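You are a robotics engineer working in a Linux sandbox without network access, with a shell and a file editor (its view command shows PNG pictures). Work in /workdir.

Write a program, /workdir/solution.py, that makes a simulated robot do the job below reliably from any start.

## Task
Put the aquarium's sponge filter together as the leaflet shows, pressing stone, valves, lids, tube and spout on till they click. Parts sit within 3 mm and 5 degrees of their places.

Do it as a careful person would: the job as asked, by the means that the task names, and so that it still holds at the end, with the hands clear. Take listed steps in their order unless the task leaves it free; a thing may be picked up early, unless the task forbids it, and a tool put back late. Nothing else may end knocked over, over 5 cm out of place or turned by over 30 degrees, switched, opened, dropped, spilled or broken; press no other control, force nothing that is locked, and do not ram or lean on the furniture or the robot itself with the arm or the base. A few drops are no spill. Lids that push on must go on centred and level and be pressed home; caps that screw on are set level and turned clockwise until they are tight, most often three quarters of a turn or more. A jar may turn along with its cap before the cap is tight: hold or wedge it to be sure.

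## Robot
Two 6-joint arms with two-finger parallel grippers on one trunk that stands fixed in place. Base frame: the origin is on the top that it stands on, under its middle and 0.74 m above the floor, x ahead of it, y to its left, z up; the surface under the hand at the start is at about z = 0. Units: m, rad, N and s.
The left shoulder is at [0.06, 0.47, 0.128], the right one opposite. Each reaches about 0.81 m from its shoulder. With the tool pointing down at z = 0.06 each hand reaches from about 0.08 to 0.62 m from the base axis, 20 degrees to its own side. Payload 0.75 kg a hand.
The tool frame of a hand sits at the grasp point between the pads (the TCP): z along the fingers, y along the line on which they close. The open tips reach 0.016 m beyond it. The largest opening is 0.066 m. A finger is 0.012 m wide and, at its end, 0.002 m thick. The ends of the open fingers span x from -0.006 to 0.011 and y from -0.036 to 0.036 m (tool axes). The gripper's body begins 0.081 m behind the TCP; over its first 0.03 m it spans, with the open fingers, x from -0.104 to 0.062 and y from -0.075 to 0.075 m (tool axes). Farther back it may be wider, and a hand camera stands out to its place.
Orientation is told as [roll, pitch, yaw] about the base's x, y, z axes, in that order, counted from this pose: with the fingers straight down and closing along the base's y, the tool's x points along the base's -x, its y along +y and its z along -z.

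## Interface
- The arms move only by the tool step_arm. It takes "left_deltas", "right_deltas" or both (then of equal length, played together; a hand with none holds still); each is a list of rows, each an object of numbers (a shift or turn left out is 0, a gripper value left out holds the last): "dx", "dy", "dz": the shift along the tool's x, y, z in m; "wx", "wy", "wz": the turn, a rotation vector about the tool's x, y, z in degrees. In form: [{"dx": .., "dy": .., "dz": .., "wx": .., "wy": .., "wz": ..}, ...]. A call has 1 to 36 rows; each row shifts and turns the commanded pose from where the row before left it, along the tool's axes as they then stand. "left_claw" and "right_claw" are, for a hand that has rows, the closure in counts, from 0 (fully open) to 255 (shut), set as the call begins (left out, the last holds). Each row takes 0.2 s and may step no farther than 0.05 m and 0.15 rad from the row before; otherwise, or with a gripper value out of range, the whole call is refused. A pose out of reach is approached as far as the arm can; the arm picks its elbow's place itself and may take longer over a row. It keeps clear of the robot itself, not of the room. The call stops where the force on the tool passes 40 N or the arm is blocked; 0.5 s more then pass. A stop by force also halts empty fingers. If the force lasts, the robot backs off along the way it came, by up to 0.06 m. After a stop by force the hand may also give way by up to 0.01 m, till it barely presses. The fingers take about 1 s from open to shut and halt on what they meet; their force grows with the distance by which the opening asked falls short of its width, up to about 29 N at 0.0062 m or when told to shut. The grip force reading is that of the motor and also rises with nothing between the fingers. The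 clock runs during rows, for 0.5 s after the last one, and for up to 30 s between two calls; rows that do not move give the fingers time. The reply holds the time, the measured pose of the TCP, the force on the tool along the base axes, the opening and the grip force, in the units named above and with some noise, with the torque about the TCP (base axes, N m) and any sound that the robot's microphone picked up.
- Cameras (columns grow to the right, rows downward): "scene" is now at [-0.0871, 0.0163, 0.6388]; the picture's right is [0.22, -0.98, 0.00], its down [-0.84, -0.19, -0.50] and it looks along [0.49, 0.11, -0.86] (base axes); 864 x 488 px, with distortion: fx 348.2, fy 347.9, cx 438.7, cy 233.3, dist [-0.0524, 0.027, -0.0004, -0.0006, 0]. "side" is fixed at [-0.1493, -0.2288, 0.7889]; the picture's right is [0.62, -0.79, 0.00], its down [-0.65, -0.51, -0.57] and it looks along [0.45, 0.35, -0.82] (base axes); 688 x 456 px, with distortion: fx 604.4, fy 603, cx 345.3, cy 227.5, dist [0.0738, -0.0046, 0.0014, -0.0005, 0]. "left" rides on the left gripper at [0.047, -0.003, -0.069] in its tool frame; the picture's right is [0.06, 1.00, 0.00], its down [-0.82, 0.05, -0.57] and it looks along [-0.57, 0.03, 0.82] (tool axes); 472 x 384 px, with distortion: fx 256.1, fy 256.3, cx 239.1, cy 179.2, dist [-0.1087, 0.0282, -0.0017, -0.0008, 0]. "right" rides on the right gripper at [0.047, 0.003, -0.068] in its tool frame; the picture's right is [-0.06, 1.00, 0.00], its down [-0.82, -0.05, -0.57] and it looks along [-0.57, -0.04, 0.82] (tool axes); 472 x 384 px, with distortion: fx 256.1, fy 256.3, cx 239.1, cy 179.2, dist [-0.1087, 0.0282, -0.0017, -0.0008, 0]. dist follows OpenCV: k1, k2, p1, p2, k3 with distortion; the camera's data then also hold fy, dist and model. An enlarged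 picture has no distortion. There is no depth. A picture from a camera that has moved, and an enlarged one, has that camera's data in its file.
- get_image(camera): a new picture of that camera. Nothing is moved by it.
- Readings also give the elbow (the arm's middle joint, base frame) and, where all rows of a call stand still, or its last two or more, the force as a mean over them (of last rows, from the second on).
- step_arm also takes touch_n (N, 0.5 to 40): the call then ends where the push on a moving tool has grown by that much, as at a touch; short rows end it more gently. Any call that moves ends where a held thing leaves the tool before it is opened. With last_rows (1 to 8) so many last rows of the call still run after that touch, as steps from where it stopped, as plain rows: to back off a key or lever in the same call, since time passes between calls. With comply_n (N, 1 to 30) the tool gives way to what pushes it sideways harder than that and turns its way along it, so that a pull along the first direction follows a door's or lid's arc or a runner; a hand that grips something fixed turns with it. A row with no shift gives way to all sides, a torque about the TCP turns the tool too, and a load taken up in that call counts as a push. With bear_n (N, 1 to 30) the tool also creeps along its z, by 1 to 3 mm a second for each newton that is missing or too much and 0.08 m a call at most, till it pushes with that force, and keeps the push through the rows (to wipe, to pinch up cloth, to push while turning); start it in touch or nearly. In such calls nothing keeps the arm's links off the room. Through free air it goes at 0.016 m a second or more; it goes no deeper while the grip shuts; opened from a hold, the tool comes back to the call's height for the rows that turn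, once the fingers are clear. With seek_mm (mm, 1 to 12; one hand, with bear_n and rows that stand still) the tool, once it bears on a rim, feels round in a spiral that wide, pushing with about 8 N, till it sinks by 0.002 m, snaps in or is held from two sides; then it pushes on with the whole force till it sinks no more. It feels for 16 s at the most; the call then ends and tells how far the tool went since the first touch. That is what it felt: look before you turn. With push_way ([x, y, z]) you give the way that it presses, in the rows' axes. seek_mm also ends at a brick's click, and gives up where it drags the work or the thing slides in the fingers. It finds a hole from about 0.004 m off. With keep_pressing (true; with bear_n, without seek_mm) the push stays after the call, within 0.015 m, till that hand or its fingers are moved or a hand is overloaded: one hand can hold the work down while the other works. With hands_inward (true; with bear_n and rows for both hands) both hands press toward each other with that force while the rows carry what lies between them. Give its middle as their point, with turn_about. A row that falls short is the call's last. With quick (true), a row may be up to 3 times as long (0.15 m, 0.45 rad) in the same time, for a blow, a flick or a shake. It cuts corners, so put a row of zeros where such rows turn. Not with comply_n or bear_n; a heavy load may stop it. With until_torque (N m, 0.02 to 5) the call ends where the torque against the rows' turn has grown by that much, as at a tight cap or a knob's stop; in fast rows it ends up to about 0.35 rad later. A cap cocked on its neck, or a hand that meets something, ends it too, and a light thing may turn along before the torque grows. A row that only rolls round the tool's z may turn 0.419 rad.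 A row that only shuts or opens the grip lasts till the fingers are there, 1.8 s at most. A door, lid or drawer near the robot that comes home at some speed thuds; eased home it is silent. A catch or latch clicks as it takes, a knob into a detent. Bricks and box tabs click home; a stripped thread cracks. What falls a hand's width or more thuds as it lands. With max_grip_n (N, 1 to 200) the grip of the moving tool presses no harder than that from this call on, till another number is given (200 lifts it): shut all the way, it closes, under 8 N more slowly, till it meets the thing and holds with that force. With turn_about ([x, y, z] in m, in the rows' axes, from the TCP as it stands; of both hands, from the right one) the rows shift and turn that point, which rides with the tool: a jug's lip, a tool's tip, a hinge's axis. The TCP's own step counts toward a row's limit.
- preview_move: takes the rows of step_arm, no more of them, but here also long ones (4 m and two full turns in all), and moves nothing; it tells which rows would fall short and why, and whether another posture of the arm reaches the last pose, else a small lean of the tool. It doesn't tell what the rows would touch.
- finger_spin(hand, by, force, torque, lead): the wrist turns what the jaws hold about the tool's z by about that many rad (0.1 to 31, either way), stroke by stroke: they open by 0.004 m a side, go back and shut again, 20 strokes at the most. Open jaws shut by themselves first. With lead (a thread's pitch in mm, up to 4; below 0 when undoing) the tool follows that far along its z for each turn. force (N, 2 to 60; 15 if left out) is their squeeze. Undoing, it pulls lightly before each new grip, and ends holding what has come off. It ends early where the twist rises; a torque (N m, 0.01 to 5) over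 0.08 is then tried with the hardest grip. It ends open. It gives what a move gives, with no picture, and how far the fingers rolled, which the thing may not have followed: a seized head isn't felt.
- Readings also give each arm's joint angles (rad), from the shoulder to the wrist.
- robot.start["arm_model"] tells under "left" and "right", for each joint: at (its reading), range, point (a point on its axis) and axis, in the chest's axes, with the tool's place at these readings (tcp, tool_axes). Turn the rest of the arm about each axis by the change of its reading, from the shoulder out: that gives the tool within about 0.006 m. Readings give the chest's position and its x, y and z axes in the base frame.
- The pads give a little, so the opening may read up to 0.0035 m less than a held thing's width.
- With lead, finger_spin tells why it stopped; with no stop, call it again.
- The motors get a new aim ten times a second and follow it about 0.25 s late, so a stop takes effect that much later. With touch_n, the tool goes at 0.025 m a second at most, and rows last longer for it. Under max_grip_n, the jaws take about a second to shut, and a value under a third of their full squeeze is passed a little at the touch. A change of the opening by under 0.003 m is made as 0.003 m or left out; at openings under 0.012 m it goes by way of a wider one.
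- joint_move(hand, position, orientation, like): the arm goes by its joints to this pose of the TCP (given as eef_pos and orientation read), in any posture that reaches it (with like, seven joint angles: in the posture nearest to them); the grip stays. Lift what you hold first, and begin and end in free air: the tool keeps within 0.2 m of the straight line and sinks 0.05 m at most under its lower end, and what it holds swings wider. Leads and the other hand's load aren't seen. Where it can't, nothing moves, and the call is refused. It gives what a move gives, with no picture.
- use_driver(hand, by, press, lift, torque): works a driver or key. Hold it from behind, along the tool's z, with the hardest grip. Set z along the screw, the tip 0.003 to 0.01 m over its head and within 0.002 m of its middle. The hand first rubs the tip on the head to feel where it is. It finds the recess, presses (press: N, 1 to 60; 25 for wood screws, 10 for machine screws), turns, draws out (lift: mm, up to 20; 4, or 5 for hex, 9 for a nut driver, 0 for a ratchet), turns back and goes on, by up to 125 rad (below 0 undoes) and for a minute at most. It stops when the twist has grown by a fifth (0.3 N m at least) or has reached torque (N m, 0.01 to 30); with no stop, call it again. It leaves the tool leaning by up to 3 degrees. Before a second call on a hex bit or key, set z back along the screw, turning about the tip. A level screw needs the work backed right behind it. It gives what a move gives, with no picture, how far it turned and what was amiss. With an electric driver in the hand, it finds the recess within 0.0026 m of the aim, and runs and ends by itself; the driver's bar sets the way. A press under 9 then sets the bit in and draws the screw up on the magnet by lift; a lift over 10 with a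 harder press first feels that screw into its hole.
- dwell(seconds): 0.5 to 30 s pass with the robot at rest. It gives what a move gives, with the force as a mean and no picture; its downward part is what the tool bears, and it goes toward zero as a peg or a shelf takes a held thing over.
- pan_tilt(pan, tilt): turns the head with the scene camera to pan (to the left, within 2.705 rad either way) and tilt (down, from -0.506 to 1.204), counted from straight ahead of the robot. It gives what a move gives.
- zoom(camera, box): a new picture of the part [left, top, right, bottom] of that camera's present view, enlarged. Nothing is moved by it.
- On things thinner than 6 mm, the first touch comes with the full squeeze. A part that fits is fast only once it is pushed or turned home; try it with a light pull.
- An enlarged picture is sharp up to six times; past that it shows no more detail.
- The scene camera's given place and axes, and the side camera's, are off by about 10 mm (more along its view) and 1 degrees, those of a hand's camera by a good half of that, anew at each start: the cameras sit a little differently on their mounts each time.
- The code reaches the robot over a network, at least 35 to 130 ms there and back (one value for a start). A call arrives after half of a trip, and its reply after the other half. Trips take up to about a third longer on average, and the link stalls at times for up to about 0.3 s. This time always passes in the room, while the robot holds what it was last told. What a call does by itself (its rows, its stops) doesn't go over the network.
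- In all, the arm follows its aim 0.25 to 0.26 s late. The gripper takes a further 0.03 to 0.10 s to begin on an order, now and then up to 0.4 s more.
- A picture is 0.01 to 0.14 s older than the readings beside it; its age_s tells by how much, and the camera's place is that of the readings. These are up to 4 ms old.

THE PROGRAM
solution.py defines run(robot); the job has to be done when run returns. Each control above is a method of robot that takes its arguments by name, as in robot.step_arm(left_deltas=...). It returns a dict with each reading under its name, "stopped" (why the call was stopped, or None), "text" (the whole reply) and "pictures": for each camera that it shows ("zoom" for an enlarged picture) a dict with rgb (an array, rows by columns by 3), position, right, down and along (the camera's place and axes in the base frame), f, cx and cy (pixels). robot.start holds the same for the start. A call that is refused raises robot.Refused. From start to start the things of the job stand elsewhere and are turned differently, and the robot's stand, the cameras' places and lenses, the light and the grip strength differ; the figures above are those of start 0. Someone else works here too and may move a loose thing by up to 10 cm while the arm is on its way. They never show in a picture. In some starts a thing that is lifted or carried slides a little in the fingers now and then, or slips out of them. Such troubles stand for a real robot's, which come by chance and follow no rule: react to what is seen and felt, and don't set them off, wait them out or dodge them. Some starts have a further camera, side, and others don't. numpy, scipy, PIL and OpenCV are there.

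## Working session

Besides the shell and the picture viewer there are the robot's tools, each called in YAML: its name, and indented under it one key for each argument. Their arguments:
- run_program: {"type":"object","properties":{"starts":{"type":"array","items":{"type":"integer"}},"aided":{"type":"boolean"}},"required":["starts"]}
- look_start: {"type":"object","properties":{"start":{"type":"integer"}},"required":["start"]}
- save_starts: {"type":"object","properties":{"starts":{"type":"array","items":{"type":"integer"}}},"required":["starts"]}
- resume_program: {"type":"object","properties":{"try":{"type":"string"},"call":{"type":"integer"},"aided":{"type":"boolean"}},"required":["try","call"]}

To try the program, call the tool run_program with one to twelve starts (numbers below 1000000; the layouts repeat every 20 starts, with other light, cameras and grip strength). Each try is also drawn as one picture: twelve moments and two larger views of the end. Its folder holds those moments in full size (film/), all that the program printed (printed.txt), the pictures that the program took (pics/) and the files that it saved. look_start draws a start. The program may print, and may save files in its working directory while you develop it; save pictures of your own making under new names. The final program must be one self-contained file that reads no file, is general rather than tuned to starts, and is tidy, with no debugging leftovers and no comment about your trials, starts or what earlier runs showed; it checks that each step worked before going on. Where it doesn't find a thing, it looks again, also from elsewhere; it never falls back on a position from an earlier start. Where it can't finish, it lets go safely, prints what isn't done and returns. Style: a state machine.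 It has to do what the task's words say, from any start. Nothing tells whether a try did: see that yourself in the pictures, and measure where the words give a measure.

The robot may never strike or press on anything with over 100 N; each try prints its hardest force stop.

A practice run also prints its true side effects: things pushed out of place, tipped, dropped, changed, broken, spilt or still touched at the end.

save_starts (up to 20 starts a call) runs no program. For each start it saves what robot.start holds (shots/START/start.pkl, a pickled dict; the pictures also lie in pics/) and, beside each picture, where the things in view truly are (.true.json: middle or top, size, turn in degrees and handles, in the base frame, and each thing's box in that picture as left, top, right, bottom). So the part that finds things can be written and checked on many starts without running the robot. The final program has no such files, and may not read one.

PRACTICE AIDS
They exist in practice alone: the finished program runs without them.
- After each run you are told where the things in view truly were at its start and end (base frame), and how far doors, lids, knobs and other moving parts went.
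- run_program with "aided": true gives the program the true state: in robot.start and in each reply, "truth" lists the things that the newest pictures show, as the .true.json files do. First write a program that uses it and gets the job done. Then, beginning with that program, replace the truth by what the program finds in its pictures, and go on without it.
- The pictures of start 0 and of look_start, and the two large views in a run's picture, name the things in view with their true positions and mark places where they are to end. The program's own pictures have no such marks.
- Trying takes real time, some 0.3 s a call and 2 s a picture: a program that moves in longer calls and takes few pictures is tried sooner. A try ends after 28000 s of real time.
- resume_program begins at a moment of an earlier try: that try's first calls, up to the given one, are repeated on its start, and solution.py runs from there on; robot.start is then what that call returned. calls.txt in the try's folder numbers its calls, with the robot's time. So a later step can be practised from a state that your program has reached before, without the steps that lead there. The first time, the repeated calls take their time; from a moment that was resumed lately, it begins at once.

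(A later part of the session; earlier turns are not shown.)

```bash
cd /workdir; cat src/50_arm.py src/55_hand.py
```

```text
# ---------------------------------------------------------------------------
# The arm: kinematics and moves that allow for the joints' friction
# ---------------------------------------------------------------------------

class Kinematics:
    JOINTS = [0, 1, 3, 4, 5, 6]

    def __init__(self, start, side):
        model, chest = start["arm_model"][side], np.array(start["chest position"])
        self.home = np.array(model["at"])[self.JOINTS]
        self.limits = np.array(model["range"])[self.JOINTS]
        self.pivots = np.array(model["point"])[self.JOINTS] + chest
        self.axes = unit(np.array(model["axis"])[self.JOINTS])
        tool_axes = Rotation.from_matrix(np.array(model["tool_axes"]).T).as_matrix()
        self.tool = frame(np.array(model["tcp"]) + chest, tool_axes)
        self.span = np.linalg.norm(self.pivots[[2, 4]] - self.pivots[[1, 2]], axis=1).sum()

    def forward(self, joints):
        """The tool's pose and its Jacobian."""
        chain, axes, pivots = np.eye(4), [], []
        for axis, pivot, angle in zip(self.axes, self.pivots, joints - self.home):
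            axes.append(chain[:3, :3] @ axis)
            pivots.append(carry(chain, pivot))
            chain = chain @ swung(np.eye(4), turn(axis * angle), pivot)
        pose = chain @ self.tool
        return pose, np.vstack([np.cross(axes, pose[:3, 3] - pivots).T, np.array(axes).T])

    def solve(self, pose, near):
        """Joint angles for the pose, or None where it is out of reach."""
        joints = np.array(near, float)
        for _ in range(40):
            now, jacobian = self.forward(joints)
            error = twist_between(now, pose)
            if np.abs(error).max() < 1e-6:
                return joints
            step = np.linalg.solve(jacobian.T @ jacobian + 1e-7 * np.eye(6), jacobian.T @ error)
            joints += step * min(1.0, 0.4 / np.abs(step).max())
        return None

    def wrist(self, pose):
        """The middle of the wrist, from the shoulder."""
        return carry(pose @ inverse(self.tool), self.pivots[4]) - self.pivots[1]

    def elbow(self, joints):
        point = self.pivots[2]
        for index in (1, 0):
            swing = turn(self.axes[index] * (joints - self.home)[index])
            point = self.pivots[index] + swing @ (point - self.pivots[index])
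        return point

    def guess(self, pose):
        """Rough elbow-up joint angles for the pose."""
        wrist = self.wrist(pose)
        joints = np.array([np.arctan2(wrist[1], wrist[0]) * self.axes[0, 2], 0.0, 1.5, 0.0, 1.5, 0.0])
        roll = turn_vector(self.forward(joints)[0][:3, :3].T @ pose[:3, :3])[2]
        joints[5] = roll * (self.axes[5] @ self.tool[:3, 2])
        return joints

    def posture(self, pose, stretch=0.98):
        """Elbow-up joint angles for the pose, clear of the joints' limits; or None."""
        if not 0.17 < np.linalg.norm(self.wrist(pose)) < stretch * self.span:
            return None
        joints = self.solve(pose, self.guess(pose))
        if joints is None:
            return None
        joints[5] = wrap(joints[5])
        inside = (joints > self.limits[:, 0] + 0.05) & (joints < self.limits[:, 1] - 0.05)
        return joints if inside.all() and abs(joints[3]) < 1.2 and joints[4] > 0.25 else None


class Arm:
    """One arm, in the coordinates of its readings."""

    FRICTION = np.array([4.2, 8.8, 7.3, 3.2, 3.0, 4.0]) * 1e-3   # by how much each joint lags, rad
    STIFFNESS = np.array([43, 265, 227, 10.4, 37, 10.4])         # N m a rad
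    WIDEST = 0.066

    def __init__(self, robot, side):
        self.robot, self.side = robot, side
        self.kinematics = Kinematics(robot.start, side)
        self.lead = np.zeros(6)
        self.clicks, self.shut = 0, False
        self.note(robot.start)

    def note(self, reply):
        """Take over the readings of a reply."""
        side = self.side
        axes = Rotation.from_euler("xyz", reply[side + "_orientation"]).as_matrix() @ TOOL_DOWN
        self.reading = frame(reply[side + "_eef_pos"], axes)
        coarse = np.array(reply[side + "_joint angles"])[Kinematics.JOINTS]
        fine = self.kinematics.solve(self.reading, coarse)
        self.joints = fine if fine is not None and np.abs(fine - coarse).max() < 0.02 else coarse
        self.gap = reply[side + "_finger_gap"]
        self.force = np.array(reply[side + "_ft_force"])
        self.stopped = reply["stopped"]
        self.clicks += "snap" in reply["text"] or "click" in reply["text"]
        self.reply = reply

    def call(self, rows, gap=None, **options):
        if gap is not None:
            self.shut = gap == 0
            options[self.side + "_claw"] = int(round(255 * np.clip(1 - gap / self.WIDEST, 0, 1)))
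        for first in range(0, len(rows), 36):
            self.note(self.robot.step_arm(**{self.side + "_deltas": rows[first:first + 36]}, **options))
            if self.stopped:
                break

    def rows(self, start, end):
        """Rows from one set of commanded joint angles to the next."""
        step = inverse(self.kinematics.forward(start)[0]) @ self.kinematics.forward(end)[0]
        shift, swing = step[:3, 3], turn_vector(step[:3, :3])
        if np.linalg.norm(shift) > 0.049 or np.linalg.norm(swing) > 0.148:
            return self.rows(start, (start + end) / 2) + self.rows((start + end) / 2, end)
        return [dict(zip(("dx", "dy", "dz", "wx", "wy", "wz"), map(float, np.r_[shift, swing / DEG])))]

    def line(self, start, end, stride):
        """Joint angles along a straight path between two sets of joint angles."""
        def unrolled(joints):
            return self.kinematics.forward(np.r_[joints[:5], 0.0])[0]

        first = unrolled(start)
        twist = twist_between(first, unrolled(end))
        swing = abs(end[5] - start[5]) + np.linalg.norm(twist[3:])
        count = int(max(1, np.ceil(np.linalg.norm(twist[:3]) / stride), np.ceil(swing / 0.135)))
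        path = []
        for share in np.arange(1, count) / count:
            blend = start + share * (end - start)
            joints = self.kinematics.solve(nudged(first, share * twist), np.r_[blend[:5], 0.0])
            usable = joints is not None and np.abs(joints[:5] - blend[:5]).max() < 0.8
            path.append(np.r_[joints[:5], joints[5] + blend[5]] if usable else blend)
        return path + [end]

    def drive(self, aims, rest=1, loaded=False, **options):
        """Command the joint angles one after the other. False if the call was stopped."""
        before, stages = self.joints, [self.joints + self.lead, *aims]
        self.call([row for pair in zip(stages, stages[1:]) for row in self.rows(*pair)] + [{}] * rest, **options)
        self.lead = np.zeros(6) if self.stopped else aims[-1] - self.joints
        if not loaded:
            moved = self.joints - before
            slid = np.clip((np.abs(moved) - 1.5e-3) / 4e-3, 0, 0.4) * (np.sign(moved) == np.sign(self.lead))
            self.lead += slid * (np.sign(moved) * self.FRICTION - self.lead)
            self.lead = np.clip(self.lead, -self.FRICTION - 1e-3, self.FRICTION + 1e-3)
        return not self.stopped

    def follow(self, path, rest=1, **options):
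        """Move through the joint angles, leading each joint by its friction. False if stopped."""
        for first in range(0, len(path), 22):
            lead, before, aims = self.lead, self.joints, []
            for joints in path[first:first + 22]:
                change = joints - before
                lead = lead + np.clip(np.abs(change) / 6e-4, 0, 1) * (np.sign(change) * self.FRICTION - lead)
                aims.append(joints + lead)
                before = joints
            if not self.drive(aims, rest, **options):
                return False
        return True

    def jog(self, change, loaded=False):
        """Turn some joints a little while the others rest in the middle of their play."""
        aim = self.joints + np.sign(change) * self.FRICTION
        return self.drive([aim + change / 2, aim + change], loaded=loaded)

    def shoulder_dip(self, joints, depth):
        """The turn of the shoulder alone that lowers the tool so far: the steadiest way down."""
        return np.eye(6)[1] * -depth / self.kinematics.forward(joints)[1][2, 1]

    def bear(self, joints, force, rows=2):
        """Aim at the joint angles, and past them by what it takes to press straight down so hard."""
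        pose, jacobian = self.kinematics.forward(joints)
        sinking = np.linalg.solve(jacobian, np.r_[-UP, 0, 0, 0])
        to_wrist = self.kinematics.wrist(pose) + self.kinematics.pivots[1] - pose[:3, 3]
        torques = (lever(to_wrist) @ jacobian)[2] * -force
        drag = np.clip(sinking, -1, 1) * self.FRICTION * (0, 1, 1, 0, 0.6, 0) * (force > 0)
        aim = joints + drag + torques / self.STIFFNESS
        return self.drive(np.linspace(self.joints + self.lead, aim, rows + 1)[1:], loaded=True)

    def trim(self, goal, point, give):
        """Work a point of the tool to where the goal's joint angles put it, moving as few of
        the sticky joints as will do. `give` is the twist that is good enough."""
        target, weights = self.kinematics.forward(goal)[0] @ frame(point), 1 / np.asarray(give)
        for _ in range(14):
            now, jacobian = self.kinematics.forward(self.joints)
            error = weights * twist_between(now @ frame(point), target)
            if np.linalg.norm(error[:2]) < 1 and np.abs(error[2:]).max() < 1:
                return True
            jacobian = weights[:, None] * (lever(now[:3, :3] @ point) @ jacobian)
            options = []
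            for chosen in itertools.islice(itertools.product((False, True), repeat=6), 1, None):
                change, chosen = np.zeros(6), np.array(chosen)
                used = jacobian[:, chosen]
                change[chosen] = np.linalg.solve(used.T @ used + 1e2 * np.eye(chosen.sum()), used.T @ error)
                cost = np.sum((jacobian @ change - error) ** 2) + np.sum((used * 0.7e-3) ** 2)
                options.append((cost, change))
            if not self.jog(min(options, key=lambda option: option[0])[1]):
                break
        return False


# ---------------------------------------------------------------------------
# The cameras, and the hands in the chart's coordinates
# ---------------------------------------------------------------------------

class Lens:
    """Takes enlarged pictures of given points with one of the robot's cameras."""

    def __init__(self, robot, name):
        self.robot, self.name = robot, name
        data = robot.start["pictures"][name]
        self.size = np.array(data["rgb"].shape[1::-1])
        self.focal, self.centre = data["f"], np.array([data["cx"], data["cy"]])
        self.bulge = data.get("dist", (0.0, 0.0))[:2]

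    def frame_up(self, camera, points, margin):
        """The box of the camera's view that holds the points, with a margin in metres."""
        local = carry(inverse(camera), points)
        depth = np.maximum(local[:, 2:], 0.02)
        flat = np.clip(local[:, :2] / depth, -1.3, 1.3)
        square = (flat ** 2).sum(axis=1, keepdims=True)
        pixels = self.centre + self.focal * flat * (1 + self.bulge[0] * square + self.bulge[1] * square ** 2)
        low = np.clip((pixels - self.focal * margin / depth).min(axis=0), 0, self.size)
        high = np.clip((pixels + self.focal * margin / depth).max(axis=0), 0, self.size)
        half = self.size * max(((high - low) / self.size).max(), 1 / 6) / 2
        middle = np.clip((low + high) / 2, half, self.size - half)
        return np.r_[middle - half, middle + half]

    def zoom(self, box):
        return self.robot.zoom(camera=self.name, box=[int(round(edge)) for edge in box])["pictures"]["zoom"]

    def shoot(self, box, source):
        return Picture(self.zoom(box), source)

    def panorama(self, count, source):
        """The whole view, pieced together from so many enlarged pictures a side."""
        span = self.size / count * 1.12
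        corners = np.array(list(itertools.product(*np.linspace(0, self.size - span, count).T)))
        return Picture(stitch([self.zoom([*corner, *corner + span]) for corner in corners]), source)


def stitch(tiles):
    """One picture's data from those of several that were taken from the same pose."""
    focal = np.median([tile["f"] for tile in tiles])
    boxes = np.array([(np.array([(0, 0), tile["rgb"].shape[1::-1]]) - (tile["cx"], tile["cy"])) * focal / tile["f"]
                      for tile in tiles])
    low, high = boxes[:, 0].min(axis=0), boxes[:, 1].max(axis=0)
    size = (high - low).astype(int)
    rgb = np.full((size[1], size[0], 3), np.median(tiles[0]["rgb"], axis=(0, 1)), np.uint8)
    for tile, box in zip(tiles, boxes):
        placing = np.c_[np.eye(2) * focal / tile["f"], box[0] - low]
        cv2.warpAffine(np.ascontiguousarray(tile["rgb"]), placing, size, rgb, borderMode=cv2.BORDER_TRANSPARENT)
    return dict(tiles[0], rgb=rgb, f=focal, cx=-low[0], cy=-low[1])


class Head:
    """The scene camera. Its true pose is the given one plus a drift in its own axes."""

    def __init__(self, robot, chart):
        self.robot, self.chart, self.lens = robot, chart, Lens(robot, "scene")
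        self.drift = Drift(chart, scatter((9, 9, 14), 1.0))
        self.given = np.eye(4)

    @property
    def camera(self):
        return self.given @ nudged(np.eye(4), self.drift.twist)

    def sensitivity(self, point):
        return self.chart.columns(self.drift, lever(point - self.given[:3, 3]) @ both(self.given[:3, :3]))

    def own_blockers(self):
        return []

    def overlook(self):
        self.robot.pan_tilt(pan=0.3, tilt=1.0)
        picture = self.lens.panorama(3, self)
        self.given, picture.pose = picture.pose, picture.pose @ inverse(self.given) @ self.camera
        return picture


class Hand(Arm):
    """An arm with its camera. Its true pose is its reading plus three drifts: errors of the
    joints' zeros, a twist that turns with the waist, and one that belongs to the present posture."""

    MIDDLE_POSTURE = np.array([0.0, 0.1, 1.7, 0.0, 1.35, 0.0])

    def __init__(self, robot, side, chart):
        super().__init__(robot, side)
        self.chart, self.lens = chart, Lens(robot, side)
        self.given_mount = inverse(self.reading) @ Picture(robot.start["pictures"][side]).pose
        self.mount = self.given_mount
        self.zeros = Drift(chart, np.diag((np.array([1, 1.2, 1.2, 3.5, 2, 3.5]) * DEG) ** 2))
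        self.steady, self.local = Drift(chart, scatter(7, 1.5)), Drift(chart, scatter(1.6, 0.5))
        self.middle_shifts = self.kinematics.forward(self.MIDDLE_POSTURE)[1] * np.c_[[1, 1, 1, 0, 0, 0]]
        self.last_look = self.reading

    def drift_effects(self, joints):
        """How the joints' zeros, and how the other two drifts, move the tool in this posture."""
        waist = both(turn(self.kinematics.axes[0] * joints[0]))
        return self.kinematics.forward(joints)[1] - waist @ self.middle_shifts, waist

    def drift(self, joints):
        by_zeros, waist = self.drift_effects(joints)
        return by_zeros @ self.zeros.twist + waist @ (self.steady.twist + self.local.twist)

    def pose_at(self, joints):
        return nudged(self.kinematics.forward(joints)[0], self.drift(joints))

    @property
    def pose(self):
        return nudged(self.reading, self.drift(self.joints))

    @property
    def yaw(self):
        return yaw_of(self.pose @ frame(axes=TOOL_DOWN))

    @property
    def camera(self):
        return self.pose @ self.mount

    def sensitivity(self, point):
        by_zeros, waist = (lever(point - self.pose[:3, 3]) @ part for part in self.drift_effects(self.joints))
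        columns = self.chart.columns
        return columns(self.zeros, by_zeros) + columns(self.steady, waist) + columns(self.local, waist)

    def forearm(self, joints):
        """Points along the underside of the forearm."""
        wrist = self.kinematics.wrist(self.pose_at(joints)) + self.kinematics.pivots[1]
        spine = np.linspace(wrist, self.kinematics.elbow(joints), 14)
        aside = 0.03 * unit(np.cross(spine[-1] - wrist, UP))
        return np.vstack([spine - aside, spine, spine + aside]) - 0.04 * UP

    def own_blockers(self):
        return [(finger_shape(self.gap), self.pose, 0.8 * MM)]

    def calibrate(self):
        """Find how the camera really sits on the hand, from the open fingers' edges."""
        fingers = finger_shape(self.gap)
        fingers.hulls = []
        picture = self.lens.shoot(self.lens.frame_up(self.given_mount, fingers.points, 10 * MM), self)
        picture.pose = self.given_mount
        trials = [frame(picture.eye * (1 - scale)) for scale in (0.86, 0.93, 1.0, 1.07, 1.14)]
        fits = [refine(fingers, guess, np.eye(4), scatter(5, 0.5), picture, (), (2, 1.5, 1, 0.7, 0.5, 0.3, 0.2))
                for guess in slide(fingers, trials, picture, (), 18 * MM, 5)]
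        best = max(fits, key=lambda fit: fit.merit, default=None)
        if best is None or best.support < 0.7:
            return False
        self.mount = inverse(best.pose) @ self.given_mount
        return True

    def look(self, points, margin):
        """An enlarged picture of the points."""
        return self.place(self.lens.shoot(self.lens.frame_up(self.camera, points, margin), self))

    def overlook(self):
        return self.place(self.lens.panorama(2, self))

    def place(self, picture):
        """Give the picture its pose. The farther the hand has gone, the less its last drift holds."""
        change = twist_between(self.last_look, self.reading)
        keep = np.exp(-np.linalg.norm(change / [0.3, 0.3, 0.3, 1.0, 1.0, 6.0]))
        self.chart.forget(self.local, self.local.spread, keep)
        self.local.twist = keep * self.local.twist
        self.last_look = self.reading
        picture.pose = self.camera
        return picture

    def solve(self, pose, near=None):
        """Joint angles that truly give the pose, in the same posture; or None."""
        joints = self.joints if near is None else near
        for _ in range(3):
            if joints is not None:
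                joints = self.kinematics.solve(nudged(pose, -self.drift(joints)), joints)
        return joints

    def posture(self, pose, stretch=0.98):
        """Workable joint angles that truly give the pose; or None."""
        joints = self.kinematics.guess(pose)
        for _ in range(2):
            if joints is not None:
                joints = self.kinematics.posture(nudged(pose, -self.drift(joints)), stretch)
        return joints

    def leanings(self, pose, pivot):
        """The pose, leant ever farther about the pivot so that it takes less reach."""
        outward = unit((pivot - self.kinematics.pivots[0]) * (1, 1, 0))
        return (swung(pose, turn(lean * np.cross(outward, UP)), pivot) for lean in np.arange(0, 42, 3) * DEG)

    def first_posture(self, poses):
        return next((joints for joints in (self.posture(pose, 0.985) for pose in poses) if joints is not None), None)

    def leaning_posture(self, pose, pivot):
        """Joint angles for the pose, leant about the pivot as far as the reach demands."""
        return self.first_posture(self.leanings(pose, pivot))

    def settle(self, pose, point=(0, 0, 0), sideways=0.6, upward=1.2, short=0.0):
        """Bring a point of the tool to its place in the pose, within so many millimetres;
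        or to where a dip of the shoulder by `short` will take it there."""
        give = np.r_[np.array([sideways, sideways, upward]) * MM, np.array([0.9, 0.9, 1.2]) * DEG]
        joints = self.solve(pose)
        if joints is None:
            return False
        return self.trim(joints - self.shoulder_dip(joints, short), np.asarray(point, float), give)
```

```bash
cd /workdir; cat src/30_picture.py; cat dev/trace.py; cat dev/exp_drop.py; cat dev/aid.py dev/logw.py dev/build.py
```

```text
# ---------------------------------------------------------------------------
# Pictures, and fitting a shape's edges to them
# ---------------------------------------------------------------------------

class Picture:
    """An undistorted picture and the pose of its camera."""

    BINS = 8
    CHANNELS = np.array([[0.3, 0.4, 0.3], [1.0, -1.0, 0.0], [0.35, 0.35, -0.7]], np.float32)

    def __init__(self, data, source=None):
        self.source = source
        self.rgb = np.ascontiguousarray(data["rgb"])
        self.size = np.array(self.rgb.shape[1::-1])
        self.focal = float(data["f"])
        self.centre = np.array([data["cx"], data["cy"]], float)
        axes = np.array([data["right"], data["down"], data["along"]], float).T
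        self.pose = frame(data["position"], Rotation.from_matrix(axes).as_matrix())
        self.features = cv2.transform(self.rgb.astype(np.float32), self.CHANNELS)
        self._cache = {}

    @property
    def eye(self):
        return self.pose[:3, 3]

    def project(self, points):
        """Pixels and depths of the points."""
        local = (np.asarray(points, float) - self.eye) @ self.pose[:3, :3]
        depth = np.maximum(local[..., 2], 1e-3)
        return self.centre + self.focal * local[..., :2] / depth[..., None], depth

    def rays(self, pixels):
        flat = (np.asarray(pixels, float) - self.centre) / self.focal
        return unit(np.concatenate([flat, np.ones_like(flat[..., :1])], axis=-1) @ self.pose[:3, :3].T)

    def on_level(self, pixels, height):
        rays = self.rays(pixels)
        return self.eye + rays * ((height - self.eye[2]) / rays[..., 2:])

    def contains(self, pixels, margin=3):
        return ((pixels >= margin) & (pixels <= self.size - 1 - margin)).all(axis=-1)

    def smoothed(self, blur):
        """The blurred colour channels, and the slope that the grain alone gives them."""
        if ("smooth", blur) not in self._cache:
            smooth = cv2.GaussianBlur(self.features, (0, 0), blur)
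            slope = np.linalg.norm(smooth[::3, 2::3] - smooth[::3, :-2:3], axis=2) / 2
            self._cache["smooth", blur] = smooth, np.percentile(slope, 40) + 0.15 / blur
        return self._cache["smooth", blur]

    def edge_maps(self, shrink):
        """For each direction of the normal, how much of an edge lies near each (coarse) pixel."""
        if ("edges", shrink) not in self._cache:
            smooth, grain = self.smoothed(1.0 if shrink < 3 else 2.0)
            gx = cv2.Sobel(smooth, cv2.CV_32F, 1, 0, scale=0.125)
            gy = cv2.Sobel(smooth, cv2.CV_32F, 0, 1, scale=0.125)
            xx, xy, yy = (gx * gx).sum(2), (gx * gy).sum(2), (gy * gy).sum(2)
            heading = 0.5 * np.arctan2(2 * xy, xx - yy)
            strength = (xx + yy) / (xx + yy + (5 * grain) ** 2)
            maps = []
            for index in range(self.BINS):
                fine = strength * np.cos(heading - np.float32(index * np.pi / self.BINS)) ** 8
                fine = cv2.blur(cv2.dilate(fine, np.ones((shrink | 1,) * 2, np.uint8)), (shrink | 1,) * 2)
                maps.append(fine[::shrink, ::shrink])
            self._cache["edges", shrink] = np.array(maps)
        return self._cache["edges", shrink]

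    def paint_maps(self):
        """For each paint, how much each pixel looks like it."""
        if "paints" not in self._cache:
            rgb = cv2.GaussianBlur(self.rgb, (0, 0), 1.0).astype(np.float32)
            red, green, blue = np.moveaxis(rgb, 2, 0) / (rgb.sum(axis=2) + 15)
            light = rgb.max(axis=2) / np.percentile(rgb[::8, ::8].max(axis=2), 90)
            hues = np.clip([(green - np.maximum(red, blue) - 0.02) / 0.04,
                            (blue - red - 0.06) / 0.06, (red - green - 0.11) / 0.05], 0, 1)
            plain, dark = 1 - hues.max(axis=0), np.clip((0.42 - light) / 0.12, 0, 1)
            self._cache["paints"] = np.array([*hues, plain * dark, (1 - hues[1:].max(axis=0)) * (1 - dark)])
        return self._cache["paints"]

    def edge_peaks(self, pixels, normals, reach, blur):
        """Offsets (pixels) and strengths (0 to 1) of the edges met along each normal."""
        smooth, grain = self.smoothed(blur)
        pitch = blur / 2
        steps = np.arange(-int(reach / pitch) - 3, int(reach / pitch) + 4) * pitch
        tangents = normals[:, ::-1] * [-1, 1]
        profile = 0
        for aside in (-1.5, 0, 1.5):
            spots = (pixels + aside * tangents)[:, None] + steps[:, None] * normals[:, None]
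            profile = profile + cv2.remap(smooth, spots.astype(np.float32), None, cv2.INTER_LINEAR,
                                          borderMode=cv2.BORDER_REPLICATE)
        slope = np.linalg.norm(profile[:, 2:] - profile[:, :-2], axis=2) / (6 * pitch)
        before, middle, after = slope[:, :-2], slope[:, 1:-1], slope[:, 2:]
        bend = np.minimum(before - 2 * middle + after, -1e-6)
        offsets = steps[2:-2] + pitch * np.clip(0.5 * (before - after) / bend, -0.5, 0.5)
        peak = (middle > before) & (middle >= after)
        return offsets, peak * middle ** 2 / (middle ** 2 + (4 * grain) ** 2)


class EdgeSamples:
    """The visible edge points of a posed shape in one picture."""

    def __init__(self, shape, pose, picture, blockers=()):
        own_eye = carry(inverse(pose), picture.eye)
        points, tangents = shape.outline(own_eye)
        world = carry(pose, points)
        pixels, depth = picture.project(world)
        keep = picture.contains(pixels) & (depth > 0.015)
        keep[keep] = ~shape.hides(own_eye, points[keep])
        keep[keep] = ~blocked(blockers, picture.eye, world[keep])
        ahead = picture.project(world + 1e-4 * tangents @ pose[:3, :3].T)[0] - pixels
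        keep &= np.linalg.norm(ahead, axis=1) > 1.5e-5 * picture.focal / depth
        self.picture, self.kept = picture, keep
        self.world, self.pixels, self.depth = world[keep], pixels[keep], depth[keep]
        self.normals = unit(ahead[keep])[:, ::-1] * [-1, 1]
        self.scale = picture.focal / self.depth
        lean = -((self.pixels - picture.centre) * self.normals).sum(axis=1) / picture.focal
        self.push = np.c_[self.normals, lean] @ picture.pose[:3, :3].T
        self.jacobian = np.c_[self.push, np.cross(self.world - pose[:3, 3], self.push)]

    def __len__(self):
        return len(self.pixels)

    @property
    def layers(self):
        """Which of the picture's edge maps belongs to each point."""
        return np.round(np.arctan2(self.normals[:, 1], self.normals[:, 0]) / np.pi * Picture.BINS).astype(int) % Picture.BINS

    def peaks(self, reach):
        """Edges near each point: offsets (metres at the point's depth) and strengths."""
        span = reach * np.median(self.scale)
        blur = 1.0 if span < 10 else 2.0
        offsets, strengths = self.picture.edge_peaks(self.pixels, self.normals, span, blur)
        best = np.argsort(-strengths, axis=1)[:, :5]
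        return (np.take_along_axis(offsets, best, 1) / self.scale[:, None],
                np.take_along_axis(strengths, best, 1))


def painted_pixels(shape, pose, picture, blockers=()):
    """The paints and pixels of the shape's visible specks."""
    world = carry(pose, shape.specks)
    pixels = picture.project(world)[0]
    keep = picture.contains(pixels) & ~shape.hides(carry(inverse(pose), picture.eye), shape.specks)
    keep[keep] = ~blocked(blockers, picture.eye, world[keep])
    return shape.paints[keep], pixels[keep]


def tint(shape, pose, picture, blockers=()):
    """The share of the shape's visible faces that has the right colour."""
    paints, pixels = painted_pixels(shape, pose, picture, blockers)
    columns, rows = pixels.round().astype(int).T
    return picture.paint_maps()[paints, rows, columns].mean() if len(paints) else 1.0


def blocked(blockers, eye, points):
    """Which points are hidden by any of the (shape, pose, margin) blockers."""
    hidden = np.zeros(len(points), bool)
    for shape, pose, margin in blockers:
        back = inverse(pose)
        hidden |= shape.hides(carry(back, eye), carry(back, points), margin)
    return hidden


class Fit:
    """A pose, its covariance, and the shares of its edges and of its paint that a picture bears out."""

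    def __init__(self, pose, covariance, support=0.0, count=0, surprise=0.0):
        self.pose, self.covariance = pose, covariance
        self.support, self.count, self.surprise = support, count, surprise
        self.tint = 0.0

    @property
    def merit(self):
        return self.support + 0.3 * self.tint - self.surprise / (4.0 * max(self.count, 30))

    @property
    def credible(self):
        return self.count >= 20 and self.support > 0.42 and self.tint > 0.25 and self.surprise < 45


def match_edges(offsets, strengths, expected, width):
    """The most credible edge for each point: its offset and its weight."""
    credit = strengths * np.exp(-0.5 * ((offsets - expected[:, None]) / width[:, None]) ** 2)
    best = credit.argmax(axis=1)[:, None]
    return np.take_along_axis(offsets, best, 1)[:, 0], np.take_along_axis(credit, best, 1)[:, 0]


def refine(shape, pose, prior, spread, picture, blockers, widths):
    """Move the pose till the shape's edges lie on the picture's edges.

    `prior` and `spread` are the pose expected and its covariance; `widths` are the
    distances (mm) over which edges attract, from pass to pass.
    """
    firmness = np.linalg.inv(spread)
    fit = Fit(pose, spread)
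    for width in widths:
        samples = EdgeSamples(shape, pose, picture, blockers)
        if len(samples) < 4:
            return Fit(pose, spread)
        jacobian, ranges = samples.jacobian, np.maximum(width * MM, 0.8 / samples.scale)
        offsets, strengths = samples.peaks(3 * np.median(ranges))
        moved, step = twist_between(prior, pose), np.zeros(6)
        for _ in range(6):
            seen, credit = match_edges(offsets, strengths, jacobian @ step, ranges)
            weighted = jacobian.T * (credit / (2 * ranges) ** 2)
            information = weighted @ jacobian + firmness
            step = np.linalg.solve(information, weighted @ seen - firmness @ moved)
        pose = nudged(pose, step)
        moved = twist_between(prior, pose)
        fit = Fit(pose, np.linalg.inv(information), credit.mean() / shape.crisp, len(credit), moved @ firmness @ moved)
    fit.tint = tint(shape, pose, picture, blockers)
    return fit


def shift_scores(maps, layers, pixels, radius):
    """The mean of maps[layer] at the pixels, for each shift within the radius."""
    if not len(layers):
        return np.ones((2 * radius + 1,) * 2, np.float32)
    every = len(layers) // 200 + 1
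    spots = np.round(pixels[::every]).astype(int)[:, :, None] + np.arange(-radius, radius + 1)
    columns, rows = (np.clip(spots[:, axis], 0, maps.shape[2 - axis] - 1) for axis in (0, 1))
    return maps[layers[::every, None, None], rows[:, :, None], columns[:, None, :]].mean(axis=0)


def summits(scores, count, apart):
    """Rows and columns of the highest separate peaks."""
    peak = scores >= cv2.dilate(scores, np.ones((2 * apart + 1,) * 2, np.uint8))
    rows, columns = np.nonzero(peak & (scores > 0))
    order = np.argsort(-scores[rows, columns])[:count]
    return list(zip(rows[order], columns[order]))


def best_shifts(shape, pose, picture, blockers, maps, shrink, radius, count):
    """(score, shift in pixels) of the places nearby where the shape fits the edge and paint maps."""
    samples = EdgeSamples(shape, pose, picture, blockers)
    if len(samples) < 10:
        return []
    paints, pixels = painted_pixels(shape, pose, picture, blockers)
    scores = shift_scores(maps[0], samples.layers, samples.pixels / shrink, radius)
    scores *= 0.2 + shift_scores(maps[1], paints, pixels / shrink, radius)
    return [(scores[row, column], (np.array([column, row]) - radius) * shrink)
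            for row, column in summits(scores, count, 2)]


def slide(shape, poses, picture, blockers, reach, count=3, grain=1.0 * MM):
    """Swing each pose about the camera to where it matches the picture; the best few results."""
    results = []
    for pose in poses:
        pixel, depth = picture.project(carry(pose, shape.points.mean(axis=0)))
        shrink = int(np.clip(round(grain * picture.focal / depth), 1, 6))
        radius = int(np.clip(reach * picture.focal / depth / shrink, 2, 70))
        maps = picture.edge_maps(shrink), picture.paint_maps()[:, ::shrink, ::shrink]
        for score, shift in best_shifts(shape, pose, picture, blockers, maps, shrink, radius, count):
            swing = shortest_turn(picture.rays(pixel), picture.rays(pixel + shift))
            results.append((score, swung(pose, swing, picture.eye)))
    results.sort(key=lambda result: -result[0])
    return [pose for _, pose in results[:count]]


def trial_poses(shape, pose, spread, picture, limit=45):
    """Poses all over the spread that differ in how they look, rather than in where they appear."""
    samples, root = EdgeSamples(shape, pose, picture), np.linalg.cholesky(spread)
    if len(samples) < 10:
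        return [pose]
    moves, shifts = samples.jacobian @ root, samples.normals / samples.scale[:, None]
    moves -= shifts @ np.linalg.lstsq(shifts, moves, rcond=None)[0]
    ways = np.linalg.svd(moves, full_matrices=False)[2]
    strides = max(1.2 * MM, 2 / np.median(samples.scale)) / (np.percentile(np.abs(moves @ ways.T), 85, axis=0) + 1e-9)
    strides *= max(1, 0.25 / strides.min())
    while True:
        axes = [np.arange(-count, count + 1) * stride for stride, count in zip(strides, (2.4 / strides).astype(int))]
        grid = np.stack(np.meshgrid(*axes), axis=-1).reshape(-1, 6)
        grid = grid[np.linalg.norm(grid, axis=1) < 2.6]
        if len(grid) <= limit:
            return [nudged(pose, twist) for twist in grid @ ways @ root.T]
        strides *= 1.1


def candidates(shape, pose, spread, picture, blockers, count):
    """Poses within the spread that roughly match the picture."""
    middle = carry(pose, shape.points.mean(axis=0))
    sideways = np.array(across(unit(middle - picture.eye))) @ lever(middle - pose[:3, 3])[:3]
    reach = 3 * np.sqrt(np.linalg.eigvalsh(sideways @ spread @ sideways.T)[-1]) + 2 * MM
    trials = trial_poses(shape, pose, spread, picture, 6 * count)
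    return slide(shape, trials, picture, blockers, reach, min(2 * len(trials), count))


def locate(shape, prior, spread, picture, blockers):
    """The best fit of the shape within the spread about the prior pose. While the fit is poor,
    the search goes on round the best pose so far."""
    def polish(guesses, widths):
        fits = (refine(shape, guess, prior, spread, picture, blockers, widths) for guess in guesses)
        return max(fits, key=lambda fit: fit.merit)

    pose = prior
    for share, count in ((1.0, 7), (0.4, 12), (0.15, 12)):
        guesses = [pose] + candidates(shape, pose, share ** 2 * spread, picture, blockers, count)
        fit = polish([pose, polish(guesses, (1.6, 1.0, 0.7, 0.4)).pose], (0.3, 0.2, 0.2))
        pose = fit.pose
        if fit.support > 0.72:
            break
    return fit
import sys, traceback
TR=[]
def tr(*a): TR.append(' '.join(str(x) for x in a))
def now(): 
    return next((r['t'] for n,k,r in reversed(ROBOT.log) if 't' in r),0)
def ncall(): return sum(1 for n,k,r in ROBOT.log[1:] if r)
def truth_of(kind,near):
    c=[t for t in (ROBOT.truth or []) if NAMES.get(t['name']) is kind]
    return min(c,key=lambda t:np.linalg.norm(np.array(t['centre'][:2])-near[:2])) if c else None
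def tstr(kind,near):
    t=truth_of(kind,near); return t and f"T({t['centre'][0]*1e3:.0f},{t['centre'][1]*1e3:.0f},b{t['foot_top_z'][0]*1e3:.0f},tilt{t['tilt']},yaw{t['yaw']:.0f})"
_obs=Chart.observe
def observe(self,thing,picture,slack=None):
    m=Chart.match; fits=[]
    def spy(s,t,p):
        prior=t.pose; f=m(s,t,p); fits.append((f,twist_between(prior,f.pose))); return f
    Chart.match=spy
    try: ok=_obs(self,thing,picture,slack)
    finally: Chart.match=m
    n=sum(1 for e in ROBOT.log if e[0]=='obs')
    for f,d in fits: tr(f'     obs{n} {thing.kind.name:14s} n={f.count:3d} sup={f.support:.2f} tint={f.tint:.2f} sur={f.surprise:4.1f} d={tw(d)} ok={ok>0}')
    src=picture.source
    ROBOT.mark('obs',kind=thing.kind.name,pose=fits[-1][0].pose,post=thing.pose,camera=picture.pose,gap=getattr(src,'gap',None),mount=getattr(src,'mount',None),held=thing.carrier is src,ok=ok,support=fits[-1][0].support,state=STATE[0],step=JOB.steps.index(JOB.step) if JOB.step else -1,side=getattr(src,'side','scene'),others=[(t.kind.name,t.pose) for t in self.things if t.known and t is not thing])
    return ok
Chart.observe=observe
STATE=['']
def wrap_state(name):
    f=getattr(Job,name)
    def g(self):
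        STATE[0]=name; tr(f'== {name} {self.step.kind.name if self.step else ""} t={now():.0f} call={ncall()}'); r=f(self)
        if name=='choose' and self.plan and self.step:
            p=self.plan; tr(f'   plan {p.take.hand.side} take {p.take.yaw/DEG:.0f}/{p.take.pitch/DEG:.0f} ({p.take.score:.1f}) leave {p.leave.yaw/DEG:.0f} ({p.leave.score:.1f}) spot {None if p.spot is None else p.spot[:3,3]/MM}')
        return r
    setattr(Job,name,g)
def where(h,tag):
    st=JOB.step; s=''
    if h.load and st and JOB.plan and JOB.plan.spot is None:
        r=inverse(st.place(JOB.foot))@h.load.pose; s=f"at {r[:3,3]/MM} tilt {tilt_of(r)/DEG:.1f} {tstr(h.load.kind,h.load.pose[:3,3])}"
    else: s=f'tip {carry(h.pose,h.TIP)/MM}'
    snd=[l for l in h.reply['text'].split('\n') if 'heard' in l]
    tr(f"   {tag} {s} F {h.force} gap {h.gap/MM:.1f} {snd or ''} {h.stopped or ''}")
def wrap_worker(name,show=lambda a,k:''):
    f=getattr(Worker,name)
    def g(self,*a,**k):
        c=ncall(); r=f(self,*a,**k); where(self,f'{name}{show(a,k)} -> {r} ({ncall()-c})'); return r
    setattr(Worker,name,g)
wrap_worker('settle'); wrap_worker('enter',lambda a,k:f'({a[2]*1e3:.0f})'); wrap_worker('bear',lambda a,k:f'({a[1]})'); wrap_worker('travel'); wrap_worker('spread'); wrap_worker('regard'); wrap_worker('pick')
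_note=Arm.note
def note(self,reply):
    _note(self,reply)
    snd=[l for l in reply['text'].split('\n') if 'heard' in l]
    if (snd or reply['stopped']) and 'ROBOT' in globals(): tr('   !!',self.side,snd,reply['stopped'])
Arm.note=note
_drive=Arm.drive
def drive(self,aims,rest=1,loaded=False,**o):
    q0,l0=self.joints.copy(),self.lead.copy(); r=_drive(self,aims,rest,loaded,**o)
    ROBOT.mark('drive',side=self.side,q0=q0,lead0=l0,aim=np.array(aims[-1]),n=len(aims),q1=self.joints.copy(),loaded=loaded,by=sys._getframe(1).f_code.co_name); return r
Arm.drive=drive
def cal(h,tag,part):
    pics=[h.look(JOB.foot.corners,5*MM),h.look(part.corners,10*MM)]
    ROBOT.mark('cal',tag=tag,step=JOB.steps.index(JOB.step),foot=JOB.foot.pose,part=part.pose,camera=h.camera,mount=h.mount,gap=h.gap,side=h.side,truth=ROBOT.truth,seated=[(i,s.part.pose) for i,s in enumerate(JOB.steps) if s.done])
_let_go=Worker.let_go
def let_go(self,carrier=None):
    part=self.load
    if carrier and CAL: self.bear(self.joints,0,rows=3); cal(self,'held',part)
    _let_go(self,carrier)
    if carrier and CAL: cal(self,'free',part)
Worker.let_go=let_go
CAL=False
_print=print
def print(*a): tr('PRINT',*a); _print(*a)
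_find=Finder.find
def find(self,thing):
    _find(self,thing); fs=sorted(self.fits,key=lambda f:-f.merit)
    tr(f'   find {thing.kind.name} {thing.known} {thing.pose[:3,3]/MM} {yaw_of(thing.pose)/DEG:.0f}',' '.join(f'{f.support:.2f}/{f.tint:.2f}' for f in fs[:3]),tstr(thing.kind,thing.pose[:3,3]))
Finder.find=find
Log.watch=staticmethod(lambda *a:None)
def main(robot):
    global ROBOT,JOB
    ROBOT=robot
    for n in STATES: wrap_state(n)
    JOB=Job(robot)
    try: JOB.run()
    except Exception: tr(traceback.format_exc()); _print(traceback.format_exc()[-600:])
    finally:
        open('trace.txt','w').write('\n'.join(TR)+'\n')
STATES='prepare survey search choose fetch relay thread press release check inspect judge push recover give_up report'.split()
def main(robot):
    global ROBOT,JOB
    ROBOT=robot; JOB=job=Job(robot); rng=np.random.default_rng(int(abs(robot.start['left_eef_pos'][0])*1e4))
    try:
        job.prepare(); job.survey(); L,R=job.hands
        if GEOM:
            for yaw,pitch in ((90,0),(90,45),(90,-45),(0,0),(-90,0)):
                L.travel(frame((0.22,0.14,0.27),turn(yaw*DEG*UP)@turn((0,-pitch*DEG,0))@TOOL_DOWN))
                for name,src in (('scene',job.head),):
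                    pts=carry(L.pose,gripper_points(0.066)); p=src.lens.shoot(src.lens.frame_up(src.camera,pts,0.04),src)
                    ROBOT.mark('geom',tool=L.pose,camera=src.camera)
            L.park()
        for kind in (STONE,AIR_VALVE,CHECK_VALVE,CERAMIC,SPOUT,BLACK_SPONGE,LID,TUBE,BLUE_SPONGE):
          try:
            parts=[p for p in job.loose if p.known and p.kind is kind]
            opts=[(g,p) for p in parts for h in job.hands for g in grips(h,kind,p.pose,Terrain([t for t in job.chart.known if t is not p]),opening(kind,22*MM),20*MM,headings(kind,p.pose))[:1]]
            if not opts: continue
            g,p=max(opts,key=lambda o:o[0].score); h=g.hand; h.pick(p,g)
            a=h.pose; share=rng.choice([0,0.3,0.6]); z=rng.choice([0.05,0.14]); goal=raised(a,z); goal[:2,3]+=share*(job.foot.middle-a[:3,3])[:2]
            if share: h.travel(raised(goal,0.02),roam=0)
            else: h.shift(goal)
            before=p.pose
            h.call([{'dz':-0.012,'dx':0.008*share}]*4,gap=0.066); h.load=None; p.lose(); h.call([{}]*6); h.withdraw(); h.park()
            job.head.overlook()
            c=[t for t in ROBOT.truth if NAMES.get(t['name']) is kind]
            t=min(c,key=lambda t:np.linalg.norm(np.array(t['centre'][:2])-before[:2,3])) if c else None
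            print(kind.name,'from',before[:3,3].round(3),'->',t and (t['centre'],t['tilt']))
            ROBOT.mark('drop',kind=kind.name,truth=ROBOT.truth,camera=job.head.camera,others=[(x.kind.name,x.pose) for x in job.chart.known])
            if t:
                for yaw in (0,120):
                    c=np.array(t['centre']); h.travel(upright((c[0],c[1],0.19),yaw*DEG)@frame(axes=TOOL_DOWN))
                    h.look(c+np.array([[1,1,1],[-1,-1,-1],[1,-1,0],[-1,1,0]])*kind.extent*0.7,0.012); ROBOT.mark('near',kind=kind.name,camera=h.camera,truth=ROBOT.truth)
                h.park()
            Finder(job.chart,job.head.overlook()).update([x for x in job.loose if x.known])
          except Setback as e:
            print(kind.name,e)
            for h in job.hands: h.withdraw(); h.park()
    except Exception: _print(traceback.format_exc()[-600:])
    finally: open('trace.txt','w').write('\n'.join(TR)+'\n')
GEOM=True
NAMES={'weighted filter foot':FOOT,'air stone':STONE,'air valve':AIR_VALVE,'check valve':CHECK_VALVE,'ceramic block':CERAMIC,'strainer lid':LID,'black coarse sponge':BLACK_SPONGE,'blue fine sponge':BLUE_SPONGE,'lift tube':TUBE,'outlet spout':SPOUT,'rinsing tray':TRAY,'small parts tray':TRAY,'filter leaflet':LEAFLET}
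def true_pose(t):
    k=NAMES[t['name']]; F=upright((t['centre'][0],t['centre'][1],t['foot_top_z'][0]),t['yaw']*DEG)
    if k is LEAFLET: return F@upright((0,-0.0965,0),np.pi/2)
    return F@frame((0,{SPOUT:0.0085,AIR_VALVE:0.0025}.get(k,0),0))
def things_from_truth(chart,truth,noise=0.0):
    out=[]; rng=np.random.default_rng(0)
    for t in truth:
        if t['name'] in NAMES:
            th=Thing(chart,NAMES[t['name']]); P=true_pose(t); P[:2,3]+=rng.normal(size=2)*noise
            th.put(P,scatter((6,6,0.4),(0.2,0.2,4))); out.append(th)
    return out
def tw(v): return '['+' '.join(f'{x:5.1f}' for x in np.r_[v[:3]/MM,v[3:]/DEG])+']'
import pickle, time
np.set_printoptions(precision=2,suppress=True,linewidth=170)
class Log:
    def __init__(s,robot):
        s.r=robot; s.start=robot.start; s.log=[('start',{},s.slim(robot.start))]; s.Refused=robot.Refused; s.truth=robot.start.get('truth')
    def slim(s,r):
        r=dict(r)
        if 'pictures' in r: r['pictures']={c:{k:v for k,v in p.items() if k!='rgb'} for c,p in r['pictures'].items()}
        return r
    def __getattr__(s,n):
        def f(**k):
            r=getattr(s.r,n)(**k); s.log.append((n,k,s.slim(r))); s.truth=r.get('truth'); s.watch(s.truth,r.get('t')); return r
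        return f
    def mark(s,name,**k): s.log.append((name,k,{}))
    def save(s): pickle.dump(s.log,open('log.pkl','wb'))
def run(robot):
    robot=Log(robot)
    try: main(robot)
    finally: robot.save()
import glob,sys,os
"build.py [upto] [extra files]: concatenates src into solution.py"
upto=sys.argv[1]; s=''
for f in sorted(glob.glob('/workdir/src/*.py')):
    if os.path.basename(f)[:2]<=upto: s+=open(f).read()
for f in sys.argv[2:]: s+='\n\n'+open(f).read()
open('/workdir/solution.py','w').write(s)
```

```bash
cd /workdir; cat src/25_parts.py; cat src/10_geometry.py
```

```text
# ---------------------------------------------------------------------------
# The filter's parts (millimetres; origin in the middle of the underside)
# ---------------------------------------------------------------------------

CUP_OFFSET = 54.0
BARB_OFFSET = -33.0


def foot_shape():
    shape = Shape(2.5, GREEN)
    length, width, low, high, round_off = 85.8, 40.8, 1.25, 12.0, 3.95
    for level, side in itertools.product((low + round_off, high - round_off), (-1, 1)):
        shape.cylinder((-length, side * width, level), (length, side * width, level), round_off, ends=(0, 0))
        shape.cylinder((side * length, -width, level), (side * length, width, level), round_off, ends=(0, 0))
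    core = np.array([length, width, (high - low) / 2 - round_off])
    shape.hull([np.multiply(corner, core + round_off * way) + (0, 0, (high + low) / 2)
                for corner in itertools.product((-1, 1), repeat=3) for way in np.eye(3)])
    for x in (-CUP_OFFSET, CUP_OFFSET):
        shape.post(high, 38, 24, 21.35, at=(x, 0))
        shape.circle((x, 0, high), 21.35)
    shape.post(high, 35.9, 17, 13.65)
    shape.post(high, 23.5, 13.65, ends=(0, 1), sides=False)
    shape.post(23.5, 34, 1.4)
    shape.post(high, 24, 6.95, at=(0, BARB_OFFSET))
    shape.post(24, 32, 2.5, at=(0, BARB_OFFSET), ends=(1, 0))
    return shape


def tray_shape():
    shape = Shape(5.0)
    for quarter in range(4):
        side = turn(quarter * np.pi / 2 * UP)
        for reach, level in ((100.0, 12), (97.3, 12), (100.0, 0)):
            shape.line(side @ (-86, reach, level), side @ (86, reach, level))
        shape.hull([side @ (x, y, z) for x in (-97, 97) for y in (97.3, 100) for z in (0, 12)])
    return shape


def leaflet_shape():
    """The board leans back from its lower edge and faces -x."""
    def spot(left, up, behind=0):
        return turn((0, 30 * DEG, 0)) @ (behind, left, up)

    shape = Shape(10.0)
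    for left, right, low, high in ((210, -210, 0, 300), (-58, -195, 13, 81)):
        corners = [spot(left, low), spot(right, low), spot(right, high), spot(left, high)]
        for start, end in zip(corners, corners[1:] + corners[:1]):
            shape.line(start, end)
    shape.spacing = 4 * MM
    for shape.paint, left, up, radius in ((BLACK, -85, 46, 18), (BLUE, -167, 46, 18), (GREEN, -126, 56, 22),
                                          (GREEN, 150, 212, 12), (PALE, -20, 50, 16), (PALE, 190, 40, 16)):
        shape.coat(spot(left, up, -0.2), spot(left, up, -0.1), radius)
    for low in range(0, 300, 25):
        shape.hull([spot(*corner) for corner in itertools.product((-210, 210), (low, low + 25), (0, 4))])
    return shape


def stone_shape():
    shape = Shape(1.0, BLUE)
    shape.post(0.9, 29.2, 7.5, ends=(1, 0))
    shape.post(29.2, 30.1, 6.6, ends=(0, 1), sides=False)
    return shape


def air_valve_shape():
    shape = Shape(0.9, BLACK)
    shape.post(0, 25.5, 6.95)
    shape.post(25.5, 26.3, 5.95, ends=(0, 1), sides=False)
    shape.post(26.3, 32.5, 2.58, ends=(1, 0))
    shape.post(32.5, 34, 1.75, ends=(0, 1), sides=False)
    shape.cylinder((0, -6.8, 16.1), (0, -8.95, 16.1), 1.95, ends=(0, 0))
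    shape.paint = PALE
    shape.cylinder((0, -8.95, 16.1), (0, -12, 16.1), 5)
    return shape


def check_valve_shape():
    shape = Shape(0.9, RED)
    shape.post(0.5, 27, 7)
    shape.post(27, 28.1, 6, ends=(0, 1), sides=False)
    shape.paint = PALE
    shape.post(11.9, 16.55, 7.3)
    shape.post(28.1, 35, 2.56, ends=(1, 0))
    shape.post(35, 37, 1.8, ends=(0, 1), sides=False)
    return shape


def ceramic_shape():
    shape = Shape(2.0)
    shape.post(1.45, 34.3, 20)
    shape.post(34.3, 36, 18.5, 5.85, ends=(0, 1), sides=False)
    return shape


def lid_shape():
    shape = Shape(2.0, GREEN)
    shape.post(0, 20.95, 27)
    shape.post(20.95, 23.2, 20, ends=(0, 0), sides=False)
    shape.post(23.2, 88, 8, ends=(1, 0))
    shape.post(88, 95, 5, ends=(0, 1), sides=False)
    return shape


def sponge_shape(flutes, paint):
    shape = Shape(2.0, paint)
    shape.crisp = 0.75 if paint == BLACK else 0.85
    shape.post(0, 65, 23.3, 9.12, ends=(0, 0), sides=False)
    shape.post(2.1, 63, 24.9, 9.12, ends=(0, 0), sides=False)
    shape.barrel((0, 0, 2.1), (0, 0, 63), 26.87)
    shape.circle((0, 0, 2.1), 27.0, flutes=flutes, depth=2.1)
    shape.circle((0, 0, 65), 25.6, flutes=flutes, depth=2.1)
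    shape.circle((0, 0, 65), 9.12, flutes=flutes, depth=0.68)
    return shape


def tube_shape():
    shape = Shape(2.0)
    shape.post(0, 139, 12.55, ends=(1, 0))
    shape.post(139, 140, 11.86, 10.45, ends=(0, 1), sides=False)
    shape.paint = GREEN
    shape.post(10.4, 16.6, 12.55, sides=False)
    return shape


def spout_shape():
    shape = Shape(1.5, GREEN)
    shape.post(0, 18.1, 15.45)
    shape.post(18.1, 25.75, 12.43, ends=(1, 0))
    shape.bend((0, -9.75, 25.75), np.array([0, 9.75, 0]), np.array([0, 0, 9.75]), 12.43)
    shape.cylinder((0, -9.75, 35.5), (0, -32.5, 35.5), 12.43, ends=(0, 1))
    return shape


def finger_shape(gap):
    """Both fingers in the tool's frame: the edges that the hand's camera sees, and their bulk."""
    shape = Shape(1.0)
    for side in (-1, 1):
        def spot(x, y, z):
            return x, side * (gap / MM / 2 + y), z

        near, far, outer = spot(8.95, 0.1, 15.84), spot(-0.83, 0, 15.5), spot(8.95, 1.8, 15.84)
        back, inner = spot(13.6, 12.6, -8), spot(-13.84, 3.6, -20)
        for start, end in ((near, far), (near, outer), (outer, back), (far, inner)):
            shape.line(start, end)
        shape.hull([near, far, outer, spot(-0.83, 1.8, 15.5), spot(19.8, 27, -40), spot(19.8, 5.6, -40),
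                    spot(-21.2, 5.6, -40), spot(-21.2, 27, -40)])
        shape.hull([spot(x, y, z) for x, z in ((17, -22), (25, -38), (25, -65), (-22, -65), (-15, -22))
                    for y in (4, 32)])
    return shape
import functools
import itertools

import cv2
import numpy as np
from scipy.linalg import block_diag
from scipy.spatial import ConvexHull
from scipy.spatial.transform import Rotation

MM = 0.001
DEG = np.pi / 180
UP = np.array([0.0, 0.0, 1.0])
TOOL_DOWN = np.diag([-1.0, 1.0, -1.0])


# ---------------------------------------------------------------------------
# Rigid frames (4 x 4 matrices)
# ---------------------------------------------------------------------------

def turn(vector):
    return cv2.Rodrigues(np.asarray(vector, float))[0]


def turn_vector(matrix):
    return Rotation.from_matrix(matrix).as_rotvec()


def frame(position=(0, 0, 0), axes=None):
    out = np.eye(4)
    out[:3, 3] = position
    if axes is not None:
        out[:3, :3] = axes
    return out


def upright(position, yaw=0.0):
    return frame(position, turn(yaw * UP))


def inverse(pose):
    return frame(-pose[:3, :3].T @ pose[:3, 3], pose[:3, :3].T)


def carry(pose, points):
    return np.asarray(points, float) @ pose[:3, :3].T + pose[:3, 3]


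def nudged(pose, twist):
    """The pose shifted by twist[:3] and turned about its own origin by twist[3:]."""
    return frame(pose[:3, 3] + twist[:3], turn(twist[3:]) @ pose[:3, :3])


def twist_between(start, end):
    return np.r_[end[:3, 3] - start[:3, 3], turn_vector(end[:3, :3] @ start[:3, :3].T)]


def unit(vectors):
    return vectors / (np.linalg.norm(vectors, axis=-1, keepdims=True) + 1e-12)


def wrap(angle):
    return (angle + np.pi) % (2 * np.pi) - np.pi


def yaw_of(pose):
    return np.arctan2(pose[1, 0] - pose[0, 1], pose[0, 0] + pose[1, 1])


def tilt_of(pose):
    return np.arccos(np.clip(pose[2, 2], -1, 1))


def stands(pose):
    return tilt_of(pose) < 7 * DEG


def shortest_turn(start, end):
    """The rotation matrix that takes one unit vector to another."""
    axis = np.cross(start, end)
    return turn(unit(axis) * np.arctan2(np.linalg.norm(axis), start @ end))


def lever(arm):
    """The matrix that tells a twist about one point as a twist about a point `arm` farther on."""
    out = np.eye(6)
    out[:3, 3:] = np.cross(arm, np.eye(3))
    return out


def both(axes):
    """The rotation applied to both halves of a twist."""
    return block_diag(axes, axes)


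def scatter(shifts, turns):
    """A covariance from standard deviations in millimetres and degrees."""
    return np.diag(np.r_[np.ones(3) * shifts * MM, np.ones(3) * turns * DEG] ** 2)


def raised(pose, height):
    return frame(height * UP) @ pose


def swung(pose, axes, pivot):
    """The pose turned by the rotation matrix about a point."""
    return frame(pivot - axes @ pivot, axes) @ pose


def across(axis):
    """Two unit vectors square to the axis and to each other."""
    first = unit(np.cross([0.0, 1.0, 0.0] if abs(axis[1]) < 0.9 else UP, axis))
    return first, np.cross(axis, first)
```

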